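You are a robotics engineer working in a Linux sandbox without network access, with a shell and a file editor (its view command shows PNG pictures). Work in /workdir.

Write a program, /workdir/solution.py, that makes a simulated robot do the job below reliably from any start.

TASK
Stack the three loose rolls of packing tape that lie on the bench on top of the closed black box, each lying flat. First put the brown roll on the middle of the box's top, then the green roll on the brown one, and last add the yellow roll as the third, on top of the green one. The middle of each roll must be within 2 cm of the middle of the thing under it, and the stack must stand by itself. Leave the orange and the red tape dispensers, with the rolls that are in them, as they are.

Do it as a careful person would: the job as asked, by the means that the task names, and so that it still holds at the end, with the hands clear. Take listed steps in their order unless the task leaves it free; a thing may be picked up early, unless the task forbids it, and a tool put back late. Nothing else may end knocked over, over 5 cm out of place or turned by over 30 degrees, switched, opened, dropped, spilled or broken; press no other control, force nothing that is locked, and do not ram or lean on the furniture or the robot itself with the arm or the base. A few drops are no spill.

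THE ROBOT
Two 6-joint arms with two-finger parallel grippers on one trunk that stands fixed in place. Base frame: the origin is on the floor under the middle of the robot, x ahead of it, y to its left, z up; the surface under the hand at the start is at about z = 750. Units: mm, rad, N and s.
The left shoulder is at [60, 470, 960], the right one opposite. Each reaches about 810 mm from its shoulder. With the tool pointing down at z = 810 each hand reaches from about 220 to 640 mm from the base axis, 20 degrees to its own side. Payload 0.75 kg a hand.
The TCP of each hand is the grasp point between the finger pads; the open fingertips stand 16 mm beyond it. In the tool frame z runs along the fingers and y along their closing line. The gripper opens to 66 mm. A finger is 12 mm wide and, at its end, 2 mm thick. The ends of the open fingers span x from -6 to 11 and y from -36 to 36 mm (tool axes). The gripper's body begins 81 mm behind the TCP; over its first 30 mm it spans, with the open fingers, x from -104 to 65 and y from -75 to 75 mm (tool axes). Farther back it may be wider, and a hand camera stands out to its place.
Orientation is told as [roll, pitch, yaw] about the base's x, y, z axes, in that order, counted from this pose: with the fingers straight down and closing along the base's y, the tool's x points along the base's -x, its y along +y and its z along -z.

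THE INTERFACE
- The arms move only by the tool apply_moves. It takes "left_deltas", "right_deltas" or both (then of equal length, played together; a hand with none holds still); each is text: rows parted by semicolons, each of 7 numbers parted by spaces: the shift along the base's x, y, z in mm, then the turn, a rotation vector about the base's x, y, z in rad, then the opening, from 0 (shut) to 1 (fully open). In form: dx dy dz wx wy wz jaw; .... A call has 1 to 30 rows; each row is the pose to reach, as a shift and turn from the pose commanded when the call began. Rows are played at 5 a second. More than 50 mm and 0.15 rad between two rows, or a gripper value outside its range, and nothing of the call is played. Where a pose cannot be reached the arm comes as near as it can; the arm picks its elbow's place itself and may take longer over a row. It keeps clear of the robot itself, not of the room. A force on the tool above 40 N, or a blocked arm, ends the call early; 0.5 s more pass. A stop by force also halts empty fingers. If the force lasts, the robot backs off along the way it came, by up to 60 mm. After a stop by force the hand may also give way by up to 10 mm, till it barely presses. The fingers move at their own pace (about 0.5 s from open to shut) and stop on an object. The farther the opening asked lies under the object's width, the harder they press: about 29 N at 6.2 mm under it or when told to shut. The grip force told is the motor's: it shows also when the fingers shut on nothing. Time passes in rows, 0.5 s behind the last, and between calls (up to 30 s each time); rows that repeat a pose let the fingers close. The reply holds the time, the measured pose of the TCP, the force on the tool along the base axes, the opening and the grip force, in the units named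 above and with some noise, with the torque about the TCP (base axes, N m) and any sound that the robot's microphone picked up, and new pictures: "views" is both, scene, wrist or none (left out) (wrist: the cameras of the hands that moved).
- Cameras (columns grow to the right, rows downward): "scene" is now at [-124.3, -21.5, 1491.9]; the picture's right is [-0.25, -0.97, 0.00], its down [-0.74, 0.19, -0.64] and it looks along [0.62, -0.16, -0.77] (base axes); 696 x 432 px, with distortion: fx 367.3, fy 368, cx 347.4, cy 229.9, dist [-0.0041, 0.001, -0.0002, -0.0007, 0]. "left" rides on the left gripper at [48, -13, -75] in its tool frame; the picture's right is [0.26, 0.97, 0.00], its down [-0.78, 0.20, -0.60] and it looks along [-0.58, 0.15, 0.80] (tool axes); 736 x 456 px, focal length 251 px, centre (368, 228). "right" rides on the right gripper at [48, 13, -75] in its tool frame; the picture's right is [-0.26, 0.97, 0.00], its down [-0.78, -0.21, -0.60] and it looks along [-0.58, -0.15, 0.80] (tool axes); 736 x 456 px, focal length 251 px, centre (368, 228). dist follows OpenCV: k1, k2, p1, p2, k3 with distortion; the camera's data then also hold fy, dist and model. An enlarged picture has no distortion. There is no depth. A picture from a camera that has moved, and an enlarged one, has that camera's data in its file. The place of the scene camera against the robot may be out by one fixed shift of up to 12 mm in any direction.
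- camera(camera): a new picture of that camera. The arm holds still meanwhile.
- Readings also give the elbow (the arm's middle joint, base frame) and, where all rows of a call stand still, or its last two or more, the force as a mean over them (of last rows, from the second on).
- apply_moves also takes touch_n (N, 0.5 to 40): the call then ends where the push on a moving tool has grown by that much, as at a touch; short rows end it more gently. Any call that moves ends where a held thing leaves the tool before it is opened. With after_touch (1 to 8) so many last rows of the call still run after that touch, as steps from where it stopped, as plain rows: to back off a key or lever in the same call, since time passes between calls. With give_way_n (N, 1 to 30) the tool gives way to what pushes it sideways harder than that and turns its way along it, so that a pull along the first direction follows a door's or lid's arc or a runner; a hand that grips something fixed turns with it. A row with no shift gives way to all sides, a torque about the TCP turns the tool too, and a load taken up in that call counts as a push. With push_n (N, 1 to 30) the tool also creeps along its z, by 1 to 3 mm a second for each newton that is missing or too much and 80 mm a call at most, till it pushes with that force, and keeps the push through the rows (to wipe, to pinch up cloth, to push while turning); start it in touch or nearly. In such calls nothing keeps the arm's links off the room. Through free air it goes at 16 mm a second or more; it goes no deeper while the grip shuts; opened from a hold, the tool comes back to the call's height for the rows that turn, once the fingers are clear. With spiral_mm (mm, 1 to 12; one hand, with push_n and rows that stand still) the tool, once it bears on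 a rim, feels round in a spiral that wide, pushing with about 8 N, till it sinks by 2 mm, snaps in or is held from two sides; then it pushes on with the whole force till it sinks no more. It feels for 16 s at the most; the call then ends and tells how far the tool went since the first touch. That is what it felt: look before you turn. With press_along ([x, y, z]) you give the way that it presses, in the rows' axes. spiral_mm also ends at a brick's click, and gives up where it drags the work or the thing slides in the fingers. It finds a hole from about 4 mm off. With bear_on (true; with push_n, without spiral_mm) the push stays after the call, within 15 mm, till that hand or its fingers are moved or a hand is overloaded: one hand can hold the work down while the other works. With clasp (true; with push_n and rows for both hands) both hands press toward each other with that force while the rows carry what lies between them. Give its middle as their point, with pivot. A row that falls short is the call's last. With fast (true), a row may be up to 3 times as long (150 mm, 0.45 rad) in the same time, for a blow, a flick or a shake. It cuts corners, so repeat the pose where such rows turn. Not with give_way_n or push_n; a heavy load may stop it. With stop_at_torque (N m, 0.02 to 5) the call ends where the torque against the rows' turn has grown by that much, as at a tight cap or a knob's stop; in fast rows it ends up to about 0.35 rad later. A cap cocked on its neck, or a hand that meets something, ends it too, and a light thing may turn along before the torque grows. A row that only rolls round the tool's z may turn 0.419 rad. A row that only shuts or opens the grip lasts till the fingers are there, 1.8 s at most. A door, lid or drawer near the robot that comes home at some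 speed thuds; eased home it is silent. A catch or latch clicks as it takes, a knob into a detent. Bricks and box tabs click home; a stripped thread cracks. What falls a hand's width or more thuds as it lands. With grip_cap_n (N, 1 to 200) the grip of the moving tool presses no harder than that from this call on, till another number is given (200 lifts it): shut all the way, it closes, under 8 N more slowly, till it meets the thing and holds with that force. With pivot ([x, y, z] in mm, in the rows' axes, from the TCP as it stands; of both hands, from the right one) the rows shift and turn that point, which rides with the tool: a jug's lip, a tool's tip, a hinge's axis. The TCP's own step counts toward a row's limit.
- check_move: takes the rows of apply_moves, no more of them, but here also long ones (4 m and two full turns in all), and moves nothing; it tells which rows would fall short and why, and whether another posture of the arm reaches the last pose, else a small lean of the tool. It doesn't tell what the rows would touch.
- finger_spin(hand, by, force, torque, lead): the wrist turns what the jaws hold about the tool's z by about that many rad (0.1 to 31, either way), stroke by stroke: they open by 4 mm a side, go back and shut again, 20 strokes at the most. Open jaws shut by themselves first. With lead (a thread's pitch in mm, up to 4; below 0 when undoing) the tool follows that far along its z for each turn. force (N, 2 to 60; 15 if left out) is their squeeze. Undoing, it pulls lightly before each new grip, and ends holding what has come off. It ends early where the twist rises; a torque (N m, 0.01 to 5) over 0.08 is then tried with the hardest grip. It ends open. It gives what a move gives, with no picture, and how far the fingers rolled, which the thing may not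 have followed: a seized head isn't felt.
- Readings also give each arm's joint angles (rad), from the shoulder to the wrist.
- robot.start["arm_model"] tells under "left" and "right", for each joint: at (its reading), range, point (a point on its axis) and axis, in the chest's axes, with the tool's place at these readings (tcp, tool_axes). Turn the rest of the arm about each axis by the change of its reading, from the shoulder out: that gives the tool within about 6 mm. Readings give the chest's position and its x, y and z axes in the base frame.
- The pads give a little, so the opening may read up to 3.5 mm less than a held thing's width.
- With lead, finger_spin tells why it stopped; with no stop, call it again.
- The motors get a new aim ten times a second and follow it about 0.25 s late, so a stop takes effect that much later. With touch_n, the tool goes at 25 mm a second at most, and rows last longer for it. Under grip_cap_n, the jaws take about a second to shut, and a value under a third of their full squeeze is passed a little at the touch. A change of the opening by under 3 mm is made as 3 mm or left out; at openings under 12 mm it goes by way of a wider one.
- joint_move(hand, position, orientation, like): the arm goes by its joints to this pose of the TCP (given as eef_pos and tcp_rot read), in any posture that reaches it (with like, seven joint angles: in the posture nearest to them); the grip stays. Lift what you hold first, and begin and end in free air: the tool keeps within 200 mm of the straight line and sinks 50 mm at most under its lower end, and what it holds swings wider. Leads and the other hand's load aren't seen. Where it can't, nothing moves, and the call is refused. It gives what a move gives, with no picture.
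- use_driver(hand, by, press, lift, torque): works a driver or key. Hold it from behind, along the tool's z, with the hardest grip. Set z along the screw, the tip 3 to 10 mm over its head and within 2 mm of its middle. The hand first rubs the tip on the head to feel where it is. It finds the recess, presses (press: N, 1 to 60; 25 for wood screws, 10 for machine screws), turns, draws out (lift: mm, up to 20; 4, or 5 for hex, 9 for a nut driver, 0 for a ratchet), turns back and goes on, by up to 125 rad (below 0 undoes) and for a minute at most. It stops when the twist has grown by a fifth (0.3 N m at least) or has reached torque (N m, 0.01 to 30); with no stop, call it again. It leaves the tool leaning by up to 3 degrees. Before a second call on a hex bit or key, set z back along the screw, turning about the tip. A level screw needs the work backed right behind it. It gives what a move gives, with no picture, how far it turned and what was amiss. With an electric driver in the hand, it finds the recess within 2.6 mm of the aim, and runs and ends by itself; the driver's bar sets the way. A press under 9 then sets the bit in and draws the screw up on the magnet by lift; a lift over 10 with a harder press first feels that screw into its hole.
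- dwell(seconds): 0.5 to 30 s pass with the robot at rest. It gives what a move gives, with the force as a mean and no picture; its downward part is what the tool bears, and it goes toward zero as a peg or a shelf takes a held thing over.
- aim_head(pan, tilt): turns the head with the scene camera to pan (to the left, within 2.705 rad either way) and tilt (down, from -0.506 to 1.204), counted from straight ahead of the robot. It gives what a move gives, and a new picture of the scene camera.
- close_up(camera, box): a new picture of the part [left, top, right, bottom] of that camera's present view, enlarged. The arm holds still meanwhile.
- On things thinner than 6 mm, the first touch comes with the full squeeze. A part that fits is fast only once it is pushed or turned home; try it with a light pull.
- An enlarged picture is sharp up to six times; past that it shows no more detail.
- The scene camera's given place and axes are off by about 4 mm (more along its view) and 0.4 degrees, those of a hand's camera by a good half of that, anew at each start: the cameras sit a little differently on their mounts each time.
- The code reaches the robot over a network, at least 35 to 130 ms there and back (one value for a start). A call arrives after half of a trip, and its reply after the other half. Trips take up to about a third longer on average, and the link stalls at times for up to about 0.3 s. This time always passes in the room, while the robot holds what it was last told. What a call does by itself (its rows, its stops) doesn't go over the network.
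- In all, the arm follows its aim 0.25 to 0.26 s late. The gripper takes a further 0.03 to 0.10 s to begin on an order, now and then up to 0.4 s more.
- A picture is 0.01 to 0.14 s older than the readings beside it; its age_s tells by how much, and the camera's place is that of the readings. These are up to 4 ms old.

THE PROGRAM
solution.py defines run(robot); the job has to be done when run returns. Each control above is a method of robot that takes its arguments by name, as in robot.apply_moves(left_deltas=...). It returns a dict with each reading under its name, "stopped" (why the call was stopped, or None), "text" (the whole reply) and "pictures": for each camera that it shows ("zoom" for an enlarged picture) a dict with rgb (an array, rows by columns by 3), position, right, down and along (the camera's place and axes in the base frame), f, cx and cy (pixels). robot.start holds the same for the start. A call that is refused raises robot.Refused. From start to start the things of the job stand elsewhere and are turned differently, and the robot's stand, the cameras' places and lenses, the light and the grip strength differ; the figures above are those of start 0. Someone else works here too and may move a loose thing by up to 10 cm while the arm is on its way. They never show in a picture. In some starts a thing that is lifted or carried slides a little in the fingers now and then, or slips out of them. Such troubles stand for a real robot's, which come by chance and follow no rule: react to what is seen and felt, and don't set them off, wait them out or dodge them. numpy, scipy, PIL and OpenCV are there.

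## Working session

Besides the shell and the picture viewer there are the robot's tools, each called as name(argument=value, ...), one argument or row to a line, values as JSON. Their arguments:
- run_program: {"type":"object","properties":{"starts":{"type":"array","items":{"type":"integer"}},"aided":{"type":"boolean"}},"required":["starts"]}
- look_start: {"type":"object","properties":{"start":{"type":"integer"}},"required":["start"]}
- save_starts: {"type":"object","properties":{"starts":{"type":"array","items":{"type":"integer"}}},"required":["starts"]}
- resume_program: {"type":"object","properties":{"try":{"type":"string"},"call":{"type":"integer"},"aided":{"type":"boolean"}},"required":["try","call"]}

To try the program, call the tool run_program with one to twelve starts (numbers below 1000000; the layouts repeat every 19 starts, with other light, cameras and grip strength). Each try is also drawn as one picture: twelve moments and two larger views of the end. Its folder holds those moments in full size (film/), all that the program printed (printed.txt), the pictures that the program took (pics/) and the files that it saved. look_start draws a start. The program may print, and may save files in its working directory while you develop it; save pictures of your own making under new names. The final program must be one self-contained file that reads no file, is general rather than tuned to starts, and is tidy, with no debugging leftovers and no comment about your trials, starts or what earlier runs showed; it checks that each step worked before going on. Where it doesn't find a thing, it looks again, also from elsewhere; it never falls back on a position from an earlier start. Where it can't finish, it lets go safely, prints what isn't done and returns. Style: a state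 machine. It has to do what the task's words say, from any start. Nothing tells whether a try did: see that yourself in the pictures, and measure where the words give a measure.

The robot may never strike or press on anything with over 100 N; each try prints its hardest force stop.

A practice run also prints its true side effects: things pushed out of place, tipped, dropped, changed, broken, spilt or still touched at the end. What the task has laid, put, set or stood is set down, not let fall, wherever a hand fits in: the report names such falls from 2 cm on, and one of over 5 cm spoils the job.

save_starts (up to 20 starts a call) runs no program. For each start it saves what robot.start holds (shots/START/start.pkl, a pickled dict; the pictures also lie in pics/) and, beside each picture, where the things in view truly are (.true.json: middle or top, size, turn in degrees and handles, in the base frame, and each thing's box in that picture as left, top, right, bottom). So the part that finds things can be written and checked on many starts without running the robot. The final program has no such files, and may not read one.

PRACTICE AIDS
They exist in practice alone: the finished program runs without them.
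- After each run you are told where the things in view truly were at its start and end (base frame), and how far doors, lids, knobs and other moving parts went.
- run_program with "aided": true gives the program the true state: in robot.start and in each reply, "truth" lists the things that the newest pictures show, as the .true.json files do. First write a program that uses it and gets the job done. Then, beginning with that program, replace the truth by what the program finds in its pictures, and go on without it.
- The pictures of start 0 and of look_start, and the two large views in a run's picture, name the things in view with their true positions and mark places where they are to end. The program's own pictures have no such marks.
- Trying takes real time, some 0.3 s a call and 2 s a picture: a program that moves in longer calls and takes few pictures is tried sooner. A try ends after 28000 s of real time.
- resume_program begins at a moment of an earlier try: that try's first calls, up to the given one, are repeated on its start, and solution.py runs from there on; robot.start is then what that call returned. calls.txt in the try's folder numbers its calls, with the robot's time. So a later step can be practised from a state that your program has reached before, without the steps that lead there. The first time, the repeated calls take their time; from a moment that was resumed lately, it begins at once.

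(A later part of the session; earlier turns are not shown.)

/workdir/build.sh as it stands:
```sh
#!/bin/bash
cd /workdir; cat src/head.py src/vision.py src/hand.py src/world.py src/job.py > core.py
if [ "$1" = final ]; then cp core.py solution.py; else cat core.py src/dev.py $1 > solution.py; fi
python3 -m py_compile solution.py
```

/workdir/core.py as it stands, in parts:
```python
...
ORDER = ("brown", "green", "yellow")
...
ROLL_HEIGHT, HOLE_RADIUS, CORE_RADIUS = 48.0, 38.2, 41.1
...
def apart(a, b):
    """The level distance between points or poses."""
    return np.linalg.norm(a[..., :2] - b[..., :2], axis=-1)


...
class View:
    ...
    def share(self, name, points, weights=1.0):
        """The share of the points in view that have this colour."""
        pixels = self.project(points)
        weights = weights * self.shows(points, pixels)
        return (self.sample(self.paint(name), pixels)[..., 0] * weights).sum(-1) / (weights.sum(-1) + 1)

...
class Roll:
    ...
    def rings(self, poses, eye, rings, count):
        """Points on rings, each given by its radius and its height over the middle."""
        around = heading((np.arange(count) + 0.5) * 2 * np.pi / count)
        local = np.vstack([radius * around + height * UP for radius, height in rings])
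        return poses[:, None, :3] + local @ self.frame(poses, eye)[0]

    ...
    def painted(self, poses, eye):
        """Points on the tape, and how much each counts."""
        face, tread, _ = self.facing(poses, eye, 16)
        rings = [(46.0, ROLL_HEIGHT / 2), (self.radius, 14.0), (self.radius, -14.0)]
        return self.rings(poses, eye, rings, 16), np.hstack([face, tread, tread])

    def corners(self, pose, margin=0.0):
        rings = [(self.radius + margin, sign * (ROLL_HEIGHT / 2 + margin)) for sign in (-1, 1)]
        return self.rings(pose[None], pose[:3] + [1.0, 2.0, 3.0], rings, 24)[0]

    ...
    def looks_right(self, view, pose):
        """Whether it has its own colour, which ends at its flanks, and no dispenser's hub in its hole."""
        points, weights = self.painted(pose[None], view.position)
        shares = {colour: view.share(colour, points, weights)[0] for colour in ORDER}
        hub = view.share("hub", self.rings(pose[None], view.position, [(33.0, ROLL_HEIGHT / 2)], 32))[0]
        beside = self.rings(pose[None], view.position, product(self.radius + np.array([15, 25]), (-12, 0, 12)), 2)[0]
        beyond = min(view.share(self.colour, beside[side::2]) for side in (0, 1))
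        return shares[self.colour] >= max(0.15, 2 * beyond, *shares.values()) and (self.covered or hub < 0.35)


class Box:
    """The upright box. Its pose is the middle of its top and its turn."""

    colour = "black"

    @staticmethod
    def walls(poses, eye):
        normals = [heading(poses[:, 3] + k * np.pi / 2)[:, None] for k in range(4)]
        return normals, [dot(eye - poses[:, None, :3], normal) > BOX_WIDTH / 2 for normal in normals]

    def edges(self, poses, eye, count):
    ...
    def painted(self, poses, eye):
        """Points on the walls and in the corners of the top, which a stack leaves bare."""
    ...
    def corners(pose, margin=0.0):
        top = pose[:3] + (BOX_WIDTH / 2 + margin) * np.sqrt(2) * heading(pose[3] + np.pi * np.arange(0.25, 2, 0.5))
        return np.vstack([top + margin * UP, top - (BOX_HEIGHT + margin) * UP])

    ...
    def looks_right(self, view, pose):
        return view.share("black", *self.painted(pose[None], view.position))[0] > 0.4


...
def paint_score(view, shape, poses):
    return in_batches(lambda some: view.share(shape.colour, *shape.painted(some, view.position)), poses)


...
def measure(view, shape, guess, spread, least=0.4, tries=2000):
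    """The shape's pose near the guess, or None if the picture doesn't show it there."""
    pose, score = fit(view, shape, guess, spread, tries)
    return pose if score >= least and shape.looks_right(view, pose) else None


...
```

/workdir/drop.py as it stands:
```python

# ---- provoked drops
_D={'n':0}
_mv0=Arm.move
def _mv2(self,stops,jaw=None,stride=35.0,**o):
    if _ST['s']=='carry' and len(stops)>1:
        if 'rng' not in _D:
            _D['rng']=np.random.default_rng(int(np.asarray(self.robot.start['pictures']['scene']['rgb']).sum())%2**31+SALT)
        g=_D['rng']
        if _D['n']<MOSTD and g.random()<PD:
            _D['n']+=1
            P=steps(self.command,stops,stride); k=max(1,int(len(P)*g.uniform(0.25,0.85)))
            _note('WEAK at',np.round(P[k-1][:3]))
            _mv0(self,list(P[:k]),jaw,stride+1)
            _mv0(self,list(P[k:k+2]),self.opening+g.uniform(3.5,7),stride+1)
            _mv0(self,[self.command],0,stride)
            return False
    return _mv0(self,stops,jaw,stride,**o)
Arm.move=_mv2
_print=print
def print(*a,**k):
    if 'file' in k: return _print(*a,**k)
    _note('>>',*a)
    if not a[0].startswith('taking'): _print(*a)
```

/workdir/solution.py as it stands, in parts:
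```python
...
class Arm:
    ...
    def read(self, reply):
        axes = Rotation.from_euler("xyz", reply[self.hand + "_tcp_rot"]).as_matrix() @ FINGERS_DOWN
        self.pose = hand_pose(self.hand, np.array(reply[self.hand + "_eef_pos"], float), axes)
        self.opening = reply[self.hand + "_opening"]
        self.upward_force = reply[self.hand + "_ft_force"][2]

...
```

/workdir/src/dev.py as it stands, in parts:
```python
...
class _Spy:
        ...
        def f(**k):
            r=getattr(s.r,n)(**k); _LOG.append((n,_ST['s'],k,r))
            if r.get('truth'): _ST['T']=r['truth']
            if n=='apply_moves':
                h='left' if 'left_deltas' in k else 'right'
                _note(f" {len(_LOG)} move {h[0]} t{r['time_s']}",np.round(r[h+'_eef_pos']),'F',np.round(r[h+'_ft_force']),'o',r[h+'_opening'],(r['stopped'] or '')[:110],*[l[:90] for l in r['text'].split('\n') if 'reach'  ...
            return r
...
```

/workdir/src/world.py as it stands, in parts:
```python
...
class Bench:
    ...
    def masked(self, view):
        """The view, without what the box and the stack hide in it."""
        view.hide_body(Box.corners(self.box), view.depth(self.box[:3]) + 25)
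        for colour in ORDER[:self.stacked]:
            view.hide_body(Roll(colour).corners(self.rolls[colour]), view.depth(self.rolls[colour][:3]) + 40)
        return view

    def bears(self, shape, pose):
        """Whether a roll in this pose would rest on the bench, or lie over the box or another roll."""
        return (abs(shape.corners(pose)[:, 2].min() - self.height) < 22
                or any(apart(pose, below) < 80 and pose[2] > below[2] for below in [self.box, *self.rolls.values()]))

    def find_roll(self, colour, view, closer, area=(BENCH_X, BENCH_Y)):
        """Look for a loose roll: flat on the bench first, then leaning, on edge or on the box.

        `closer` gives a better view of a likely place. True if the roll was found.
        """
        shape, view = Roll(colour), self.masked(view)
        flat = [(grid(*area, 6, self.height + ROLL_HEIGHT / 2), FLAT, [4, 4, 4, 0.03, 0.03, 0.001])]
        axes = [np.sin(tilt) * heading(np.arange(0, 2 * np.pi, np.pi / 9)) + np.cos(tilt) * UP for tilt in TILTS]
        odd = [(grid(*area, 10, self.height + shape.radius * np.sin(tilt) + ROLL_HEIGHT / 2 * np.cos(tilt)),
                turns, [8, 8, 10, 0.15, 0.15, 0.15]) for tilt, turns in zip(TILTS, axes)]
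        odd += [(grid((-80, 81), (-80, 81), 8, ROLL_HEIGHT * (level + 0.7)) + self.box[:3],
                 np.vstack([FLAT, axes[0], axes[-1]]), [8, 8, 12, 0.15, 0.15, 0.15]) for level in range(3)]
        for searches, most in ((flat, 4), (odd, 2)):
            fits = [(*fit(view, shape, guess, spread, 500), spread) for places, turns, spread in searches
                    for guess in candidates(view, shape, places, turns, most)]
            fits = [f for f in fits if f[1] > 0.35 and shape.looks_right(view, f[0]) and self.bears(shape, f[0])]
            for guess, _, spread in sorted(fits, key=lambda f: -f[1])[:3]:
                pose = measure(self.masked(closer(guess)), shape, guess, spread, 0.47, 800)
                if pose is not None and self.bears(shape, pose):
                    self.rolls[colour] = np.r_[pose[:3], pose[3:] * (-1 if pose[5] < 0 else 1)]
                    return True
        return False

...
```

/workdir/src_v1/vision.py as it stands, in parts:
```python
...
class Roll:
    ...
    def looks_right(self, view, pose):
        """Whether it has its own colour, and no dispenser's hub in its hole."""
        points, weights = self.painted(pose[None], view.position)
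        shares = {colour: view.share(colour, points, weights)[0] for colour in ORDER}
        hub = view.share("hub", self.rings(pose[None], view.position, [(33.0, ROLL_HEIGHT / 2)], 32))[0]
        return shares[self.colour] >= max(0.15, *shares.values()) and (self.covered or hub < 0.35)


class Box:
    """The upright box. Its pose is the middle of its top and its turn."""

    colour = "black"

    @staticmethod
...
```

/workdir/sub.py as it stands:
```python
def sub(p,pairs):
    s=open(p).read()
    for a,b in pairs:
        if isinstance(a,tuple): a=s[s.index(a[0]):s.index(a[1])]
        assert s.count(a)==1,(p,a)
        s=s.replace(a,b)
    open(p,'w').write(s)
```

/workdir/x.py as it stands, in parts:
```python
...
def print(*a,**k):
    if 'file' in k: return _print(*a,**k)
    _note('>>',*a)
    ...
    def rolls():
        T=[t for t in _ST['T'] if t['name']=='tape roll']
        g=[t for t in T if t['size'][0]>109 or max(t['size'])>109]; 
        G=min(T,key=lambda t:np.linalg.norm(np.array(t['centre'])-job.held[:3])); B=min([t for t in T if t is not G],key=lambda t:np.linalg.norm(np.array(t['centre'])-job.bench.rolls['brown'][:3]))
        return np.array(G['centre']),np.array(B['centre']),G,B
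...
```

```bash
cd /workdir && python3 - <<'E'
from sub import sub
sub('src/vision.py', [
(('        """Whether it has its own colour, which ends at its flanks','\n\nclass Box'),
'''        """Whether it has its own colour, and no dispenser's hub in its hole."""
        points, weights = self.painted(pose[None], view.position)
        shares = {colour: view.share(colour, points, weights)[0] for colour in ORDER}
        hub = view.share("hub", self.rings(pose[None], view.position, [(33.0, ROLL_HEIGHT / 2)], 32))[0]
        return shares[self.colour] >= max(0.15, *shares.values()) and (self.covered or hub < 0.35)

    def stands_out(self, view, pose):
        """Whether, seen from afar, its colour ends at a flank, as that of a long edge would not."""
        beside = self.rings(pose[None], view.position, product(self.radius + np.array([15, 25]), (-12, 0, 12)), 2)[0]
        beyond = min(view.share(self.colour, beside[side::2]) for side in (0, 1))
        return paint_score(view, self, pose[None])[0] >= 2 * beyond
'''),
])
sub('src/world.py', [
('''            fits = [f for f in fits if f[1] > 0.35 and shape.looks_right(view, f[0]) and self.bears(shape, f[0])]
            for guess, _, spread in sorted(fits, key=lambda f: -f[1])[:3]:
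                pose = measure(self.masked(closer(guess)), shape, guess, spread, 0.47, 800)
                if pose is not None and self.bears(shape, pose):
''','''            fits = [f for f in fits if f[1] > 0.35 and self.plausible(view, shape, f[0])]
            for guess, _, spread in sorted(fits, key=lambda f: -f[1])[:3]:
                near = self.masked(closer(guess))
                pose = measure(near, shape, guess, spread, 0.47, 800)
                if pose is not None and self.plausible(near, shape, pose):
'''),
(('    def bears(self, shape, pose):','    def find_roll('),
'''    def plausible(self, view, shape, pose):
        """Whether a fit looks like a loose roll, and rests on the bench or over the box or another roll."""
        rests = (abs(shape.corners(pose)[:, 2].min() - self.height) < 22
                 or any(apart(pose, below) < 80 and pose[2] > below[2] for below in [self.box, *self.rolls.values()]))
        return rests and shape.looks_right(view, pose) and shape.stands_out(view, pose)

'''),
])
E
./build.sh && sed -n '/def looks_right/,/^class Box/p' src/vision.py | head -24; awk 'length>120{print FILENAME": "FNR}' core.py; cat fake.py | head -70
```

```text
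    def looks_right(self, view, pose):
        """Whether it has its own colour, and no dispenser's hub in its hole."""
        points, weights = self.painted(pose[None], view.position)
        shares = {colour: view.share(colour, points, weights)[0] for colour in ORDER}
        hub = view.share("hub", self.rings(pose[None], view.position, [(33.0, ROLL_HEIGHT / 2)], 32))[0]
        return shares[self.colour] >= max(0.15, *shares.values()) and (self.covered or hub < 0.35)

    def stands_out(self, view, pose):
        """Whether, seen from afar, its colour ends at a flank, as that of a long edge would not."""
        beside = self.rings(pose[None], view.position, product(self.radius + np.array([15, 25]), (-12, 0, 12)), 2)[0]
        beyond = min(view.share(self.colour, beside[side::2]) for side in (0, 1))
        return paint_score(view, self, pose[None])[0] >= 2 * beyond


class Box:
    def looks_right(self, view, pose):
        return view.share("black", *self.painted(pose[None], view.position))[0] > 0.4


def solid_distance(*beyond):
    """The distance from a solid, given how far a point lies beyond each of its square-set faces."""
    beyond = np.array(beyond)
    return np.linalg.norm(np.maximum(beyond, 0), axis=0) + np.minimum(beyond.max(0), 0)

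# ---- falsified beliefs
_F={'done':set()}
_print=print
def print(*a,**k):
    if 'file' in k: return _print(*a,**k)
    _note('>>',*a)
    if not a[0].startswith('taking'): _print(*a)
def _off(job,lo=15,hi=100):
    g=_F.setdefault('g',np.random.default_rng(int(np.asarray(job.robot.start['pictures']['scene']['rgb']).sum())%2**31+SALT))
    d=(lo+(hi-lo)*g.random()**2)*heading(np.array(g.uniform(0,6.28))); _note('WEAK off',np.round(d)); return d
def _once(*k):
    if k in _F['done']: return False
    _F['done'].add(k); return True
def _HOOK(job,n):
    p=job.plan
    if MODE=='roll' and n=='approach' and _once(p.colour):
        d=_off(job); p.pick=shifted(p.pick,d); job.bench.rolls[p.colour]=shifted(job.bench.rolls[p.colour],d)
    if MODE=='late' and n=='take' and _once(p.colour):
        d=_off(job); p.pick=shifted(p.pick,d); job.arm.move([shifted(job.arm.command,d)])
    if MODE=='box' and n=='lift' and _once(p.colour):
        d=_off(job); b=job.bench; b.box=shifted(b.box,d); p.seat=shifted(p.seat,d)
        for c in ORDER[:b.stacked]:
            if c in b.rolls: b.rolls[c]=shifted(b.rolls[c],d)
if MODE=='hide':
    _fr=Bench.find_roll
    def _fr2(self,colour,view,closer,*a):
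        if not a and colour=='green': return False
        return _fr(self,colour,view,closer,*a)
    Bench.find_roll=_fr2
if MODE=='aside':
    _sl=Job.sound_levels
    def _sl2(self):
        l=_sl(self)
        if l==3 and _once('redo'): self.laid.discard('brown'); _note('WEAK redo'); return 0
        return l
    Job.sound_levels=_sl2
if MODE in('slide','hide'):
    _mv0=Arm.move
    def _mv2(self,stops,jaw=None,stride=35.0):
        if _ST['s']=='carry' and len(stops)>1 and _F.get('n',0)<4:
            _F['n']=_F.get('n',0)+1
            g=_F.setdefault('g',np.random.default_rng(int(np.asarray(self.robot.start['pictures']['scene']['rgb']).sum())%2**31+SALT))
            P=steps(self.command,stops,stride); k=max(1,int(len(P)*g.uniform(0.3,0.6)))
            _mv0(self,list(P[:k]),jaw,stride+1)
            w=(self.opening+g.uniform(1.0,4.5))/66; _note('WEAK slide',round(w*66-self.opening,1))
            r=self.robot.apply_moves(**{self.hand+'_deltas':f'0 0 0 0 0 0 {w:.3f}; 0 0 0 0 0 0 {w:.3f};0 0 0 0 0 0 0; 0 0 0 0 0 0 0'})
            self.read(r)
            if r['stopped']: self.command=self.pose.copy(); return False
            return _mv0(self,list(P[k:]),jaw,stride+1)
        return _mv0(self,stops,jaw,stride)
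    Arm.move=_mv2
```

```bash
cd /workdir && (echo "SALT=3; MOSTD=2; PD=0.6"; cat drop.py) > x.py && ./build.sh x.py && echo ok
```

```text
ok
```

run_program(
  starts=[10,11,12,13,28,29],
  aided=true,
)

```text
start 10: the program ran to its end; ended at 167 s after 111 calls; force stops 0; side effects: none; picture: runs/022_start10/film.png
truly, at the start (base frame, mm): tape roll middle [390.0, 140.0, 774.0], turned -90.0 degrees; tape box middle [369.0, -79.0, 800.0], turned -175.0 degrees; tape roll middle [380.0, -230.0, 774.0], turned -90.0 degrees; tape roll middle [580.0, -200.0, 774.0], turned -90.0 degrees; tape dispenser middle [403.0, -417.0, 783.0], turned 3.0 degrees; tape dispenser middle [724.0, -585.0, 783.0], turned -142.0 degrees; green tape roll middle [381.0, -452.0, 784.0], turned to -0.0 degrees (shut 0.0, open 360.0); anti-slip strip pack middle [292.0, -415.0, 757.0], turned -89.0 degrees; used tape strip middle [693.0, 96.0, 768.0], its own corners [[713.0, -29.0, 750.0], [708.0, 222.0, 791.0], [670.0, 221.0, 777.0], [675.0, -30.0, 750.0]], 100% lying open
truly, at the end (base frame, mm): tape roll middle [369.0, -80.0, 874.0], turned -59.0 degrees; tape box middle [369.0, -79.0, 800.0], turned -175.0 degrees; tape roll middle [370.0, -81.0, 922.0], turned -113.0 degrees; tape roll middle [368.0, -81.0, 970.0], turned -139.0 degrees; tape dispenser middle [403.0, -417.0, 783.0], turned 3.0 degrees; tape dispenser middle [724.0, -585.0, 783.0], turned -142.0 degrees; green tape roll middle [381.0, -452.0, 784.0], turned to -0.0 degrees (shut 0.0, open 360.0); anti-slip strip pack middle [292.0, -415.0, 757.0], turned -89.0 degrees; shoe box middle [462.0, -607.0, 790.0], turned -90.0 degrees; stretch film roll middle [525.0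, -619.0, 776.0], turned -120.0 degrees
truly, parts that move: green tape roll turns from 0 (shut) to 360 (open) degrees: -0 at the start, -0 to -0 on the way, -0 at the end; yellow tape roll turns from 0 (shut) to 360 (open) degrees: -0 at the start, -0 to -0 on the way, -0 at the end; scale power key slides from 0 (shut) to 3 (open) mm: -0 at the start, -0 to -0 on the way, -0 at the end; tare key slides from 0 (shut) to 3 (open) mm: -0 at the start, -0 to -0 on the way, -0 at the end; printer power key slides from 0 (shut) to 3 (open) mm: -0 at the start, -0 to -0 on the way, -0 at the end
the green roll slipped out of the fingers
the yellow roll slipped out of the fingers
done; off the middle by brown 2 mm, green 2 mm, yellow 2 mm

start 11: the program ran to its end; ended at 179 s after 116 calls; force stops 0; side effects: tape green was dropped, not set down; picture: runs/022_start11/film.png
truly, at the start (base frame, mm): tape roll middle [340.0, 240.0, 774.0], turned -90.0 degrees; tape box middle [334.0, 28.0, 800.0], turned -70.0 degrees; tape roll middle [330.0, -130.0, 774.0], turned -90.0 degrees; tape roll middle [530.0, -100.0, 774.0], turned -90.0 degrees; tape dispenser middle [383.0, -303.0, 783.0], turned 2.0 degrees; tape dispenser middle [643.0, -295.0, 783.0], turned 35.0 degrees; green tape roll middle [361.0, -338.0, 784.0], turned to -0.0 degrees (shut 0.0, open 360.0); anti-slip strip pack middle [242.0, -315.0, 757.0], turned -88.0 degrees; used tape strip middle [642.0, 196.0, 768.0], its own corners [[663.0, 71.0, 750.0], [658.0, 322.0, 791.0], [620.0, 321.0, 777.0], [625.0, 70.0, 750.0]], 100% lying open
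truly, at the end (base frame, mm): tape roll middle [335.0, 28.0, 874.0], turned -108.0 degrees; tape box middle [334.0, 28.0, 800.0], turned -70.0 degrees; tape roll middle [339.0, 28.0, 922.0], turned -143.0 degrees; tape roll middle [339.0, 28.0, 970.0], turned -87.0 degrees; tape dispenser middle [383.0, -303.0, 783.0], turned 2.0 degrees; tape dispenser middle [643.0, -295.0, 783.0], turned 35.0 degrees; shoe box middle [412.0, -507.0, 790.0], turned -90.0 degrees; green tape roll middle [361.0, -338.0, 784.0], turned to -0.0 degrees (shut 0.0, open 360.0); stretch film roll middle [475.0, -519.0, 776.0], turned -120.0 degrees; anti-slip strip pack middle [242.0, -315.0, 757.0], turned -88.0 degrees; left long flap of the shipping carton middle [500.0, -833.0, 910.0], turned to 104.0 degrees (shut 0.0, open 170.0)
truly, parts that move: green tape roll turns from 0 (shut) to 360 (open) degrees: -0 at the start, -0 to -0 on the way, -0 at the end; left long flap of the shipping carton turns from 0 (shut) to 170 (open) degrees: 104 at the start, 104 to 104 on the way, 104 at the end; yellow tape roll turns from 0 (shut) to 360 (open) degrees: -0 at the start, -0 to -0 on the way, -0 at the end; tare key slides from 0 (shut) to 3 (open) mm: -0 at the start, -0 to -0 on the way, -0 at the end; scale power key slides from 0 (shut) to 3 (open) mm: -0 at the start, -0 to -0 on the way, -0 at the end; printer power key slides from 0 (shut) to 3 (open) mm: -0 at the start, -0 to -0 on the way, -0 at the end
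the green roll slipped out of the fingers
the green roll slipped out of the fingers
done; off the middle by brown 0 mm, green 3 mm, yellow 1 mm

start 12: the program ran to its end; ended at 173 s after 118 calls; force stops 0; side effects: tape green was dropped, not set down; picture: runs/022_start12/film.png
truly, at the start (base frame, mm): tape roll middle [340.0, 140.0, 774.0], turned -90.0 degrees; tape box middle [307.0, -54.0, 800.0], turned -2.0 degrees; tape roll middle [330.0, -230.0, 774.0], turned -90.0 degrees; tape roll middle [530.0, -200.0, 774.0], turned -90.0 degrees; tape dispenser middle [365.0, -419.0, 783.0], turned -90.0 degrees; tape dispenser middle [615.0, -391.0, 783.0], turned -60.0 degrees; green tape roll middle [330.0, -396.0, 784.0], turned to -0.0 degrees (shut 0.0, open 360.0); used tape strip middle [643.0, 96.0, 768.0], its own corners [[663.0, -29.0, 750.0], [658.0, 222.0, 791.0], [620.0, 221.0, 777.0], [625.0, -30.0, 750.0]], 100% lying open; anti-slip strip pack middle [242.0, -415.0, 757.0], turned -89.0 degrees
truly, at the end (base frame, mm): tape roll middle [304.0, -53.0, 874.0], turned -71.0 degrees; tape box middle [307.0, -54.0, 800.0], turned -2.0 degrees; tape roll middle [306.0, -53.0, 922.0], turned -59.0 degrees; tape roll middle [307.0, -54.0, 970.0], turned -78.0 degrees; tape dispenser middle [365.0, -419.0, 783.0], turned -90.0 degrees; tape dispenser middle [615.0, -391.0, 783.0], turned -60.0 degrees; green tape roll middle [330.0, -396.0, 784.0], turned to -0.0 degrees (shut 0.0, open 360.0); anti-slip strip pack middle [241.0, -416.0, 757.0], turned -88.0 degrees; shoe box middle [412.0, -607.0, 790.0], turned -90.0 degrees; stretch film roll middle [475.0, -619.0, 776.0], turned -120.0 degrees; yellow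 tape roll middle [575.0, -386.0, 784.0], turned to -0.0 degrees (shut 0.0, open 360.0)
truly, parts that move: green tape roll turns from 0 (shut) to 360 (open) degrees: -0 at the start, -0 to -0 on the way, -0 at the end; yellow tape roll turns from 0 (shut) to 360 (open) degrees: -0 at the start, -0 to -0 on the way, -0 at the end; tare key slides from 0 (shut) to 3 (open) mm: -0 at the start, -0 to -0 on the way, -0 at the end
the green roll slipped out of the fingers
the green roll slipped out of the fingers
done; off the middle by brown 1 mm, green 2 mm, yellow 1 mm

start 13: the program ran to its end; ended at 167 s after 118 calls; force stops 0; side effects: tape spare was dropped, not set down; picture: runs/022_start13/film.png
truly, at the start (base frame, mm): tape roll middle [340.0, 140.0, 774.0], turned -90.0 degrees; tape box middle [338.0, -56.0, 800.0], turned -110.0 degrees; tape roll middle [330.0, -230.0, 774.0], turned -90.0 degrees; tape roll middle [530.0, -200.0, 774.0], turned -90.0 degrees; tape dispenser middle [365.0, -419.0, 783.0], turned -90.0 degrees; tape dispenser middle [674.0, -590.0, 783.0], turned -75.0 degrees; green tape roll middle [330.0, -396.0, 784.0], turned to -0.0 degrees (shut 0.0, open 360.0); used tape strip middle [642.0, 96.0, 768.0], its own corners [[663.0, -29.0, 750.0], [658.0, 222.0, 791.0], [620.0, 221.0, 777.0], [625.0, -30.0, 750.0]], 100% lying open; anti-slip strip pack middle [242.0, -415.0, 757.0], turned -88.0 degrees; shoe box middle [412.0, -607.0, 790.0], turned -90.0 degrees
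truly, at the end (base frame, mm): tape roll middle [337.0, -57.0, 874.0], turned -5.0 degrees; tape box middle [338.0, -56.0, 800.0], turned -110.0 degrees; tape roll middle [338.0, -57.0, 922.0], turned -100.0 degrees; tape roll middle [337.0, -58.0, 970.0], turned -69.0 degrees; tape dispenser middle [365.0, -419.0, 783.0], turned -90.0 degrees; tape dispenser middle [674.0, -590.0, 783.0], turned -75.0 degrees; green tape roll middle [330.0, -396.0, 784.0], turned to -0.0 degrees (shut 0.0, open 360.0); anti-slip strip pack middle [242.0, -415.0, 757.0], turned -88.0 degrees; shoe box middle [412.0, -607.0, 790.0], turned -90.0 degrees; stretch film roll middle [475.0, -619.0, 776.0], turned -120.0 degrees; yellow tape roll middle [637.0, -576.0, 784.0], turned to -0.0 degrees (shut 0.0, open 360.0)
truly, parts that move: green tape roll turns from 0 (shut) to 360 (open) degrees: -0 at the start, -0 to -0 on the way, -0 at the end; yellow tape roll turns from 0 (shut) to 360 (open) degrees: -0 at the start, -0 to -0 on the way, -0 at the end; tare key slides from 0 (shut) to 3 (open) mm: -0 at the start, -0 to -0 on the way, -0 at the end; scale power key slides from 0 (shut) to 3 (open) mm: -0 at the start, -0 to -0 on the way, -0 at the end; printer power key slides from 0 (shut) to 3 (open) mm: -0 at the start, -0 to -0 on the way, -0 at the end
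the brown roll slipped out of the fingers
the brown roll slipped out of the fingers
done; off the middle by brown 3 mm, green 0 mm, yellow 2 mm

start 28: the program ran to its end; ended at 173 s after 119 calls; force stops 0; side effects: tape green was dropped, not set down; tape spare was dropped, not set down; picture: runs/022_start28/film.png
truly, at the start (base frame, mm): tape roll middle [340.0, 90.0, 774.0], turned -90.0 degrees; tape box middle [342.0, -119.0, 800.0], turned -54.0 degrees; tape roll middle [330.0, -280.0, 774.0], turned -90.0 degrees; tape roll middle [530.0, -250.0, 774.0], turned -90.0 degrees; tape dispenser middle [372.0, -476.0, 783.0], turned -80.0 degrees; tape dispenser middle [668.0, -420.0, 783.0], turned 54.0 degrees; green tape roll middle [334.0, -459.0, 784.0], turned to -0.0 degrees (shut 0.0, open 360.0); anti-slip strip pack middle [242.0, -465.0, 757.0], turned -88.0 degrees; used tape strip middle [642.0, 46.0, 768.0], its own corners [[663.0, -79.0, 750.0], [658.0, 172.0, 791.0], [620.0, 171.0, 777.0], [625.0, -80.0, 750.0]], 100% lying open; shoe box middle [412.0, -657.0, 790.0], turned -90.0 degrees; stretch film roll middle [475.0, -669.0, 776.0], turned -120.0 degrees; yellow tape roll middle [680.0, -458.0, 784.0], turned to -0.0 degrees (shut 0.0, open 360.0)
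truly, at the end (base frame, mm): tape roll middle [342.0, -121.0, 874.0], turned -11.0 degrees; tape box middle [342.0, -119.0, 800.0], turned -54.0 degrees; tape roll middle [345.0, -121.0, 922.0], turned -76.0 degrees; tape roll middle [345.0, -122.0, 970.0], turned -71.0 degrees; tape dispenser middle [375.0, -492.0, 783.0], turned -79.0 degrees; tape dispenser middle [668.0, -420.0, 783.0], turned 54.0 degrees; green tape roll middle [337.0, -476.0, 784.0], turned to -4.1 degrees (shut 0.0, open 360.0); anti-slip strip pack middle [242.0, -465.0, 757.0], turned -88.0 degrees; shoe box middle [412.0, -657.0, 790.0], turned -90.0 degrees; stretch film roll middle [475.0, -669.0, 776.0], turned -120.0 degrees
truly, parts that move: green tape roll turns from 0 (shut) to 360 (open) degrees: -0 at the start, -4.1 to -0 on the way, -4.1 at the end; yellow tape roll turns from 0 (shut) to 360 (open) degrees: -0 at the start, -0 to -0 on the way, -0 at the end; tare key slides from 0 (shut) to 3 (open) mm: -0 at the start, -0 to -0 on the way, -0 at the end; scale power key slides from 0 (shut) to 3 (open) mm: -0 at the start, -0 to -0 on the way, -0 at the end
the brown roll slipped out of the fingers
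the green roll slipped out of the fingers
done; off the middle by brown 1 mm, green 3 mm, yellow 1 mm

start 29: the program ran to its end; ended at 167 s after 109 calls; force stops 0; side effects: tape spare was dropped, not set down; picture: runs/022_start29/film.png
truly, at the start (base frame, mm): tape roll middle [390.0, 140.0, 774.0], turned -90.0 degrees; tape box middle [369.0, -79.0, 800.0], turned -175.0 degrees; tape roll middle [380.0, -230.0, 774.0], turned -90.0 degrees; tape roll middle [580.0, -200.0, 774.0], turned -90.0 degrees; tape dispenser middle [403.0, -417.0, 783.0], turned 3.0 degrees; tape dispenser middle [724.0, -585.0, 783.0], turned -142.0 degrees; green tape roll middle [381.0, -452.0, 784.0], turned to -0.0 degrees (shut 0.0, open 360.0); anti-slip strip pack middle [292.0, -415.0, 757.0], turned -89.0 degrees; used tape strip middle [693.0, 96.0, 768.0], its own corners [[713.0, -29.0, 750.0], [708.0, 222.0, 791.0], [670.0, 221.0, 777.0], [675.0, -30.0, 750.0]], 100% lying open; shoe box middle [462.0, -607.0, 790.0], turned -90.0 degrees; stretch film roll middle [525.0, -619.0, 776.0], turned -120.0 degrees
truly, at the end (base frame, mm): tape roll middle [369.0, -80.0, 874.0], turned -73.0 degrees; tape box middle [369.0, -79.0, 800.0], turned -175.0 degrees; tape roll middle [371.0, -80.0, 922.0], turned -123.0 degrees; tape roll middle [374.0, -79.0, 970.0], turned 9.0 degrees; tape dispenser middle [403.0, -417.0, 783.0], turned 3.0 degrees; tape dispenser middle [724.0, -585.0, 783.0], turned -142.0 degrees; green tape roll middle [381.0, -452.0, 784.0], turned to -0.0 degrees (shut 0.0, open 360.0); anti-slip strip pack middle [292.0, -415.0, 757.0], turned -89.0 degrees; shoe box middle [462.0, -607.0, 790.0], turned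 -90.0 degrees; stretch film roll middle [525.0, -619.0, 776.0], turned -120.0 degrees
truly, parts that move: green tape roll turns from 0 (shut) to 360 (open) degrees: -0 at the start, -0 to -0 on the way, -0 at the end; yellow tape roll turns from 0 (shut) to 360 (open) degrees: -0 at the start, -0 to -0 on the way, -0 at the end; tare key slides from 0 (shut) to 3 (open) mm: -0 at the start, -0 to -0 on the way, -0 at the end; scale power key slides from 0 (shut) to 3 (open) mm: -0 at the start, -0 to -0 on the way, -0 at the end; printer power key slides from 0 (shut) to 3 (open) mm: -0 at the start, -0 to -0 on the way, -0 at the end
the yellow roll slipped out of the fingers
the yellow roll slipped out of the fingers
done; off the middle by brown 2 mm, green 1 mm, yellow 4 mm
```

```bash
cd /workdir && ./build.sh final && python3 - <<'E'
import ast,re
s=open('solution.py').read(); t=ast.parse(s)
names=set()
for n in ast.walk(t):
    if isinstance(n,(ast.FunctionDef,ast.ClassDef)): names.add(n.name)
    if isinstance(n,ast.Name) and isinstance(n.ctx,ast.Store): names.add(n.id)
    if isinstance(n,ast.Attribute) and isinstance(n.ctx,ast.Store): names.add(n.attr)
    if isinstance(n,ast.arg): names.add(n.arg)
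print([n for n in sorted(names) if len(re.findall(r'\b'+n+r'\b',s))<2])
for f in ast.walk(t):
    if isinstance(f,ast.FunctionDef):
        st={n.id for n in ast.walk(f) if isinstance(n,ast.Name) and isinstance(n.ctx,ast.Store)}|{a.arg for a in f.args.args}
        ld={n.id for n in ast.walk(f) if isinstance(n,ast.Name) and isinstance(n.ctx,ast.Load)}
        if st-ld-{'_','self'}: print(f.name,st-ld)
print(len(s.split('\n')),'lines'); print(re.findall(r'.*(?:open\(|pickle|truth|debug|TODO|trial).*',s))
E
grep -n "^# ---" -B3 solution.py | head -60; cp solution.py good_v2.py; md5sum solution.py
```

```text
[]
1266 lines
[]
92-    return np.hstack([np.repeat(places, len(turns), 0), np.tile(turns, (len(places), 1))])
93-
94-
95:# ---------------------------------------------------------------- pictures
--
210-        self.clear_to[cv2.erode(self.paint("black"), np.ones((7, 7), np.uint8)) > 0] = 0
211-
212-
213:# ---------------------------------------------------------------- shapes
--
347-    return np.linalg.norm(np.maximum(beyond, 0), axis=0) + np.minimum(beyond.max(0), 0)
348-
349-
350:# ---------------------------------------------------------------- fitting shapes to pictures
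--
447-    return found
448-
449-
450:# ---------------------------------------------------------------- the hand and the arm
--
626-        return view
627-
628-
629:# ---------------------------------------------------------------- what is on the bench
--
806-        return []
807-
808-
809:# ---------------------------------------------------------------- planning
--
893-    return [raised(stop, max(RISE_LAG, -arm.lag)) for stop in best] + [raised(goal, -SINK_LAG)]
894-
895-
896:# ---------------------------------------------------------------- the job
4895d6c7b5101c3edb634db5cb8da60e  solution.py
```

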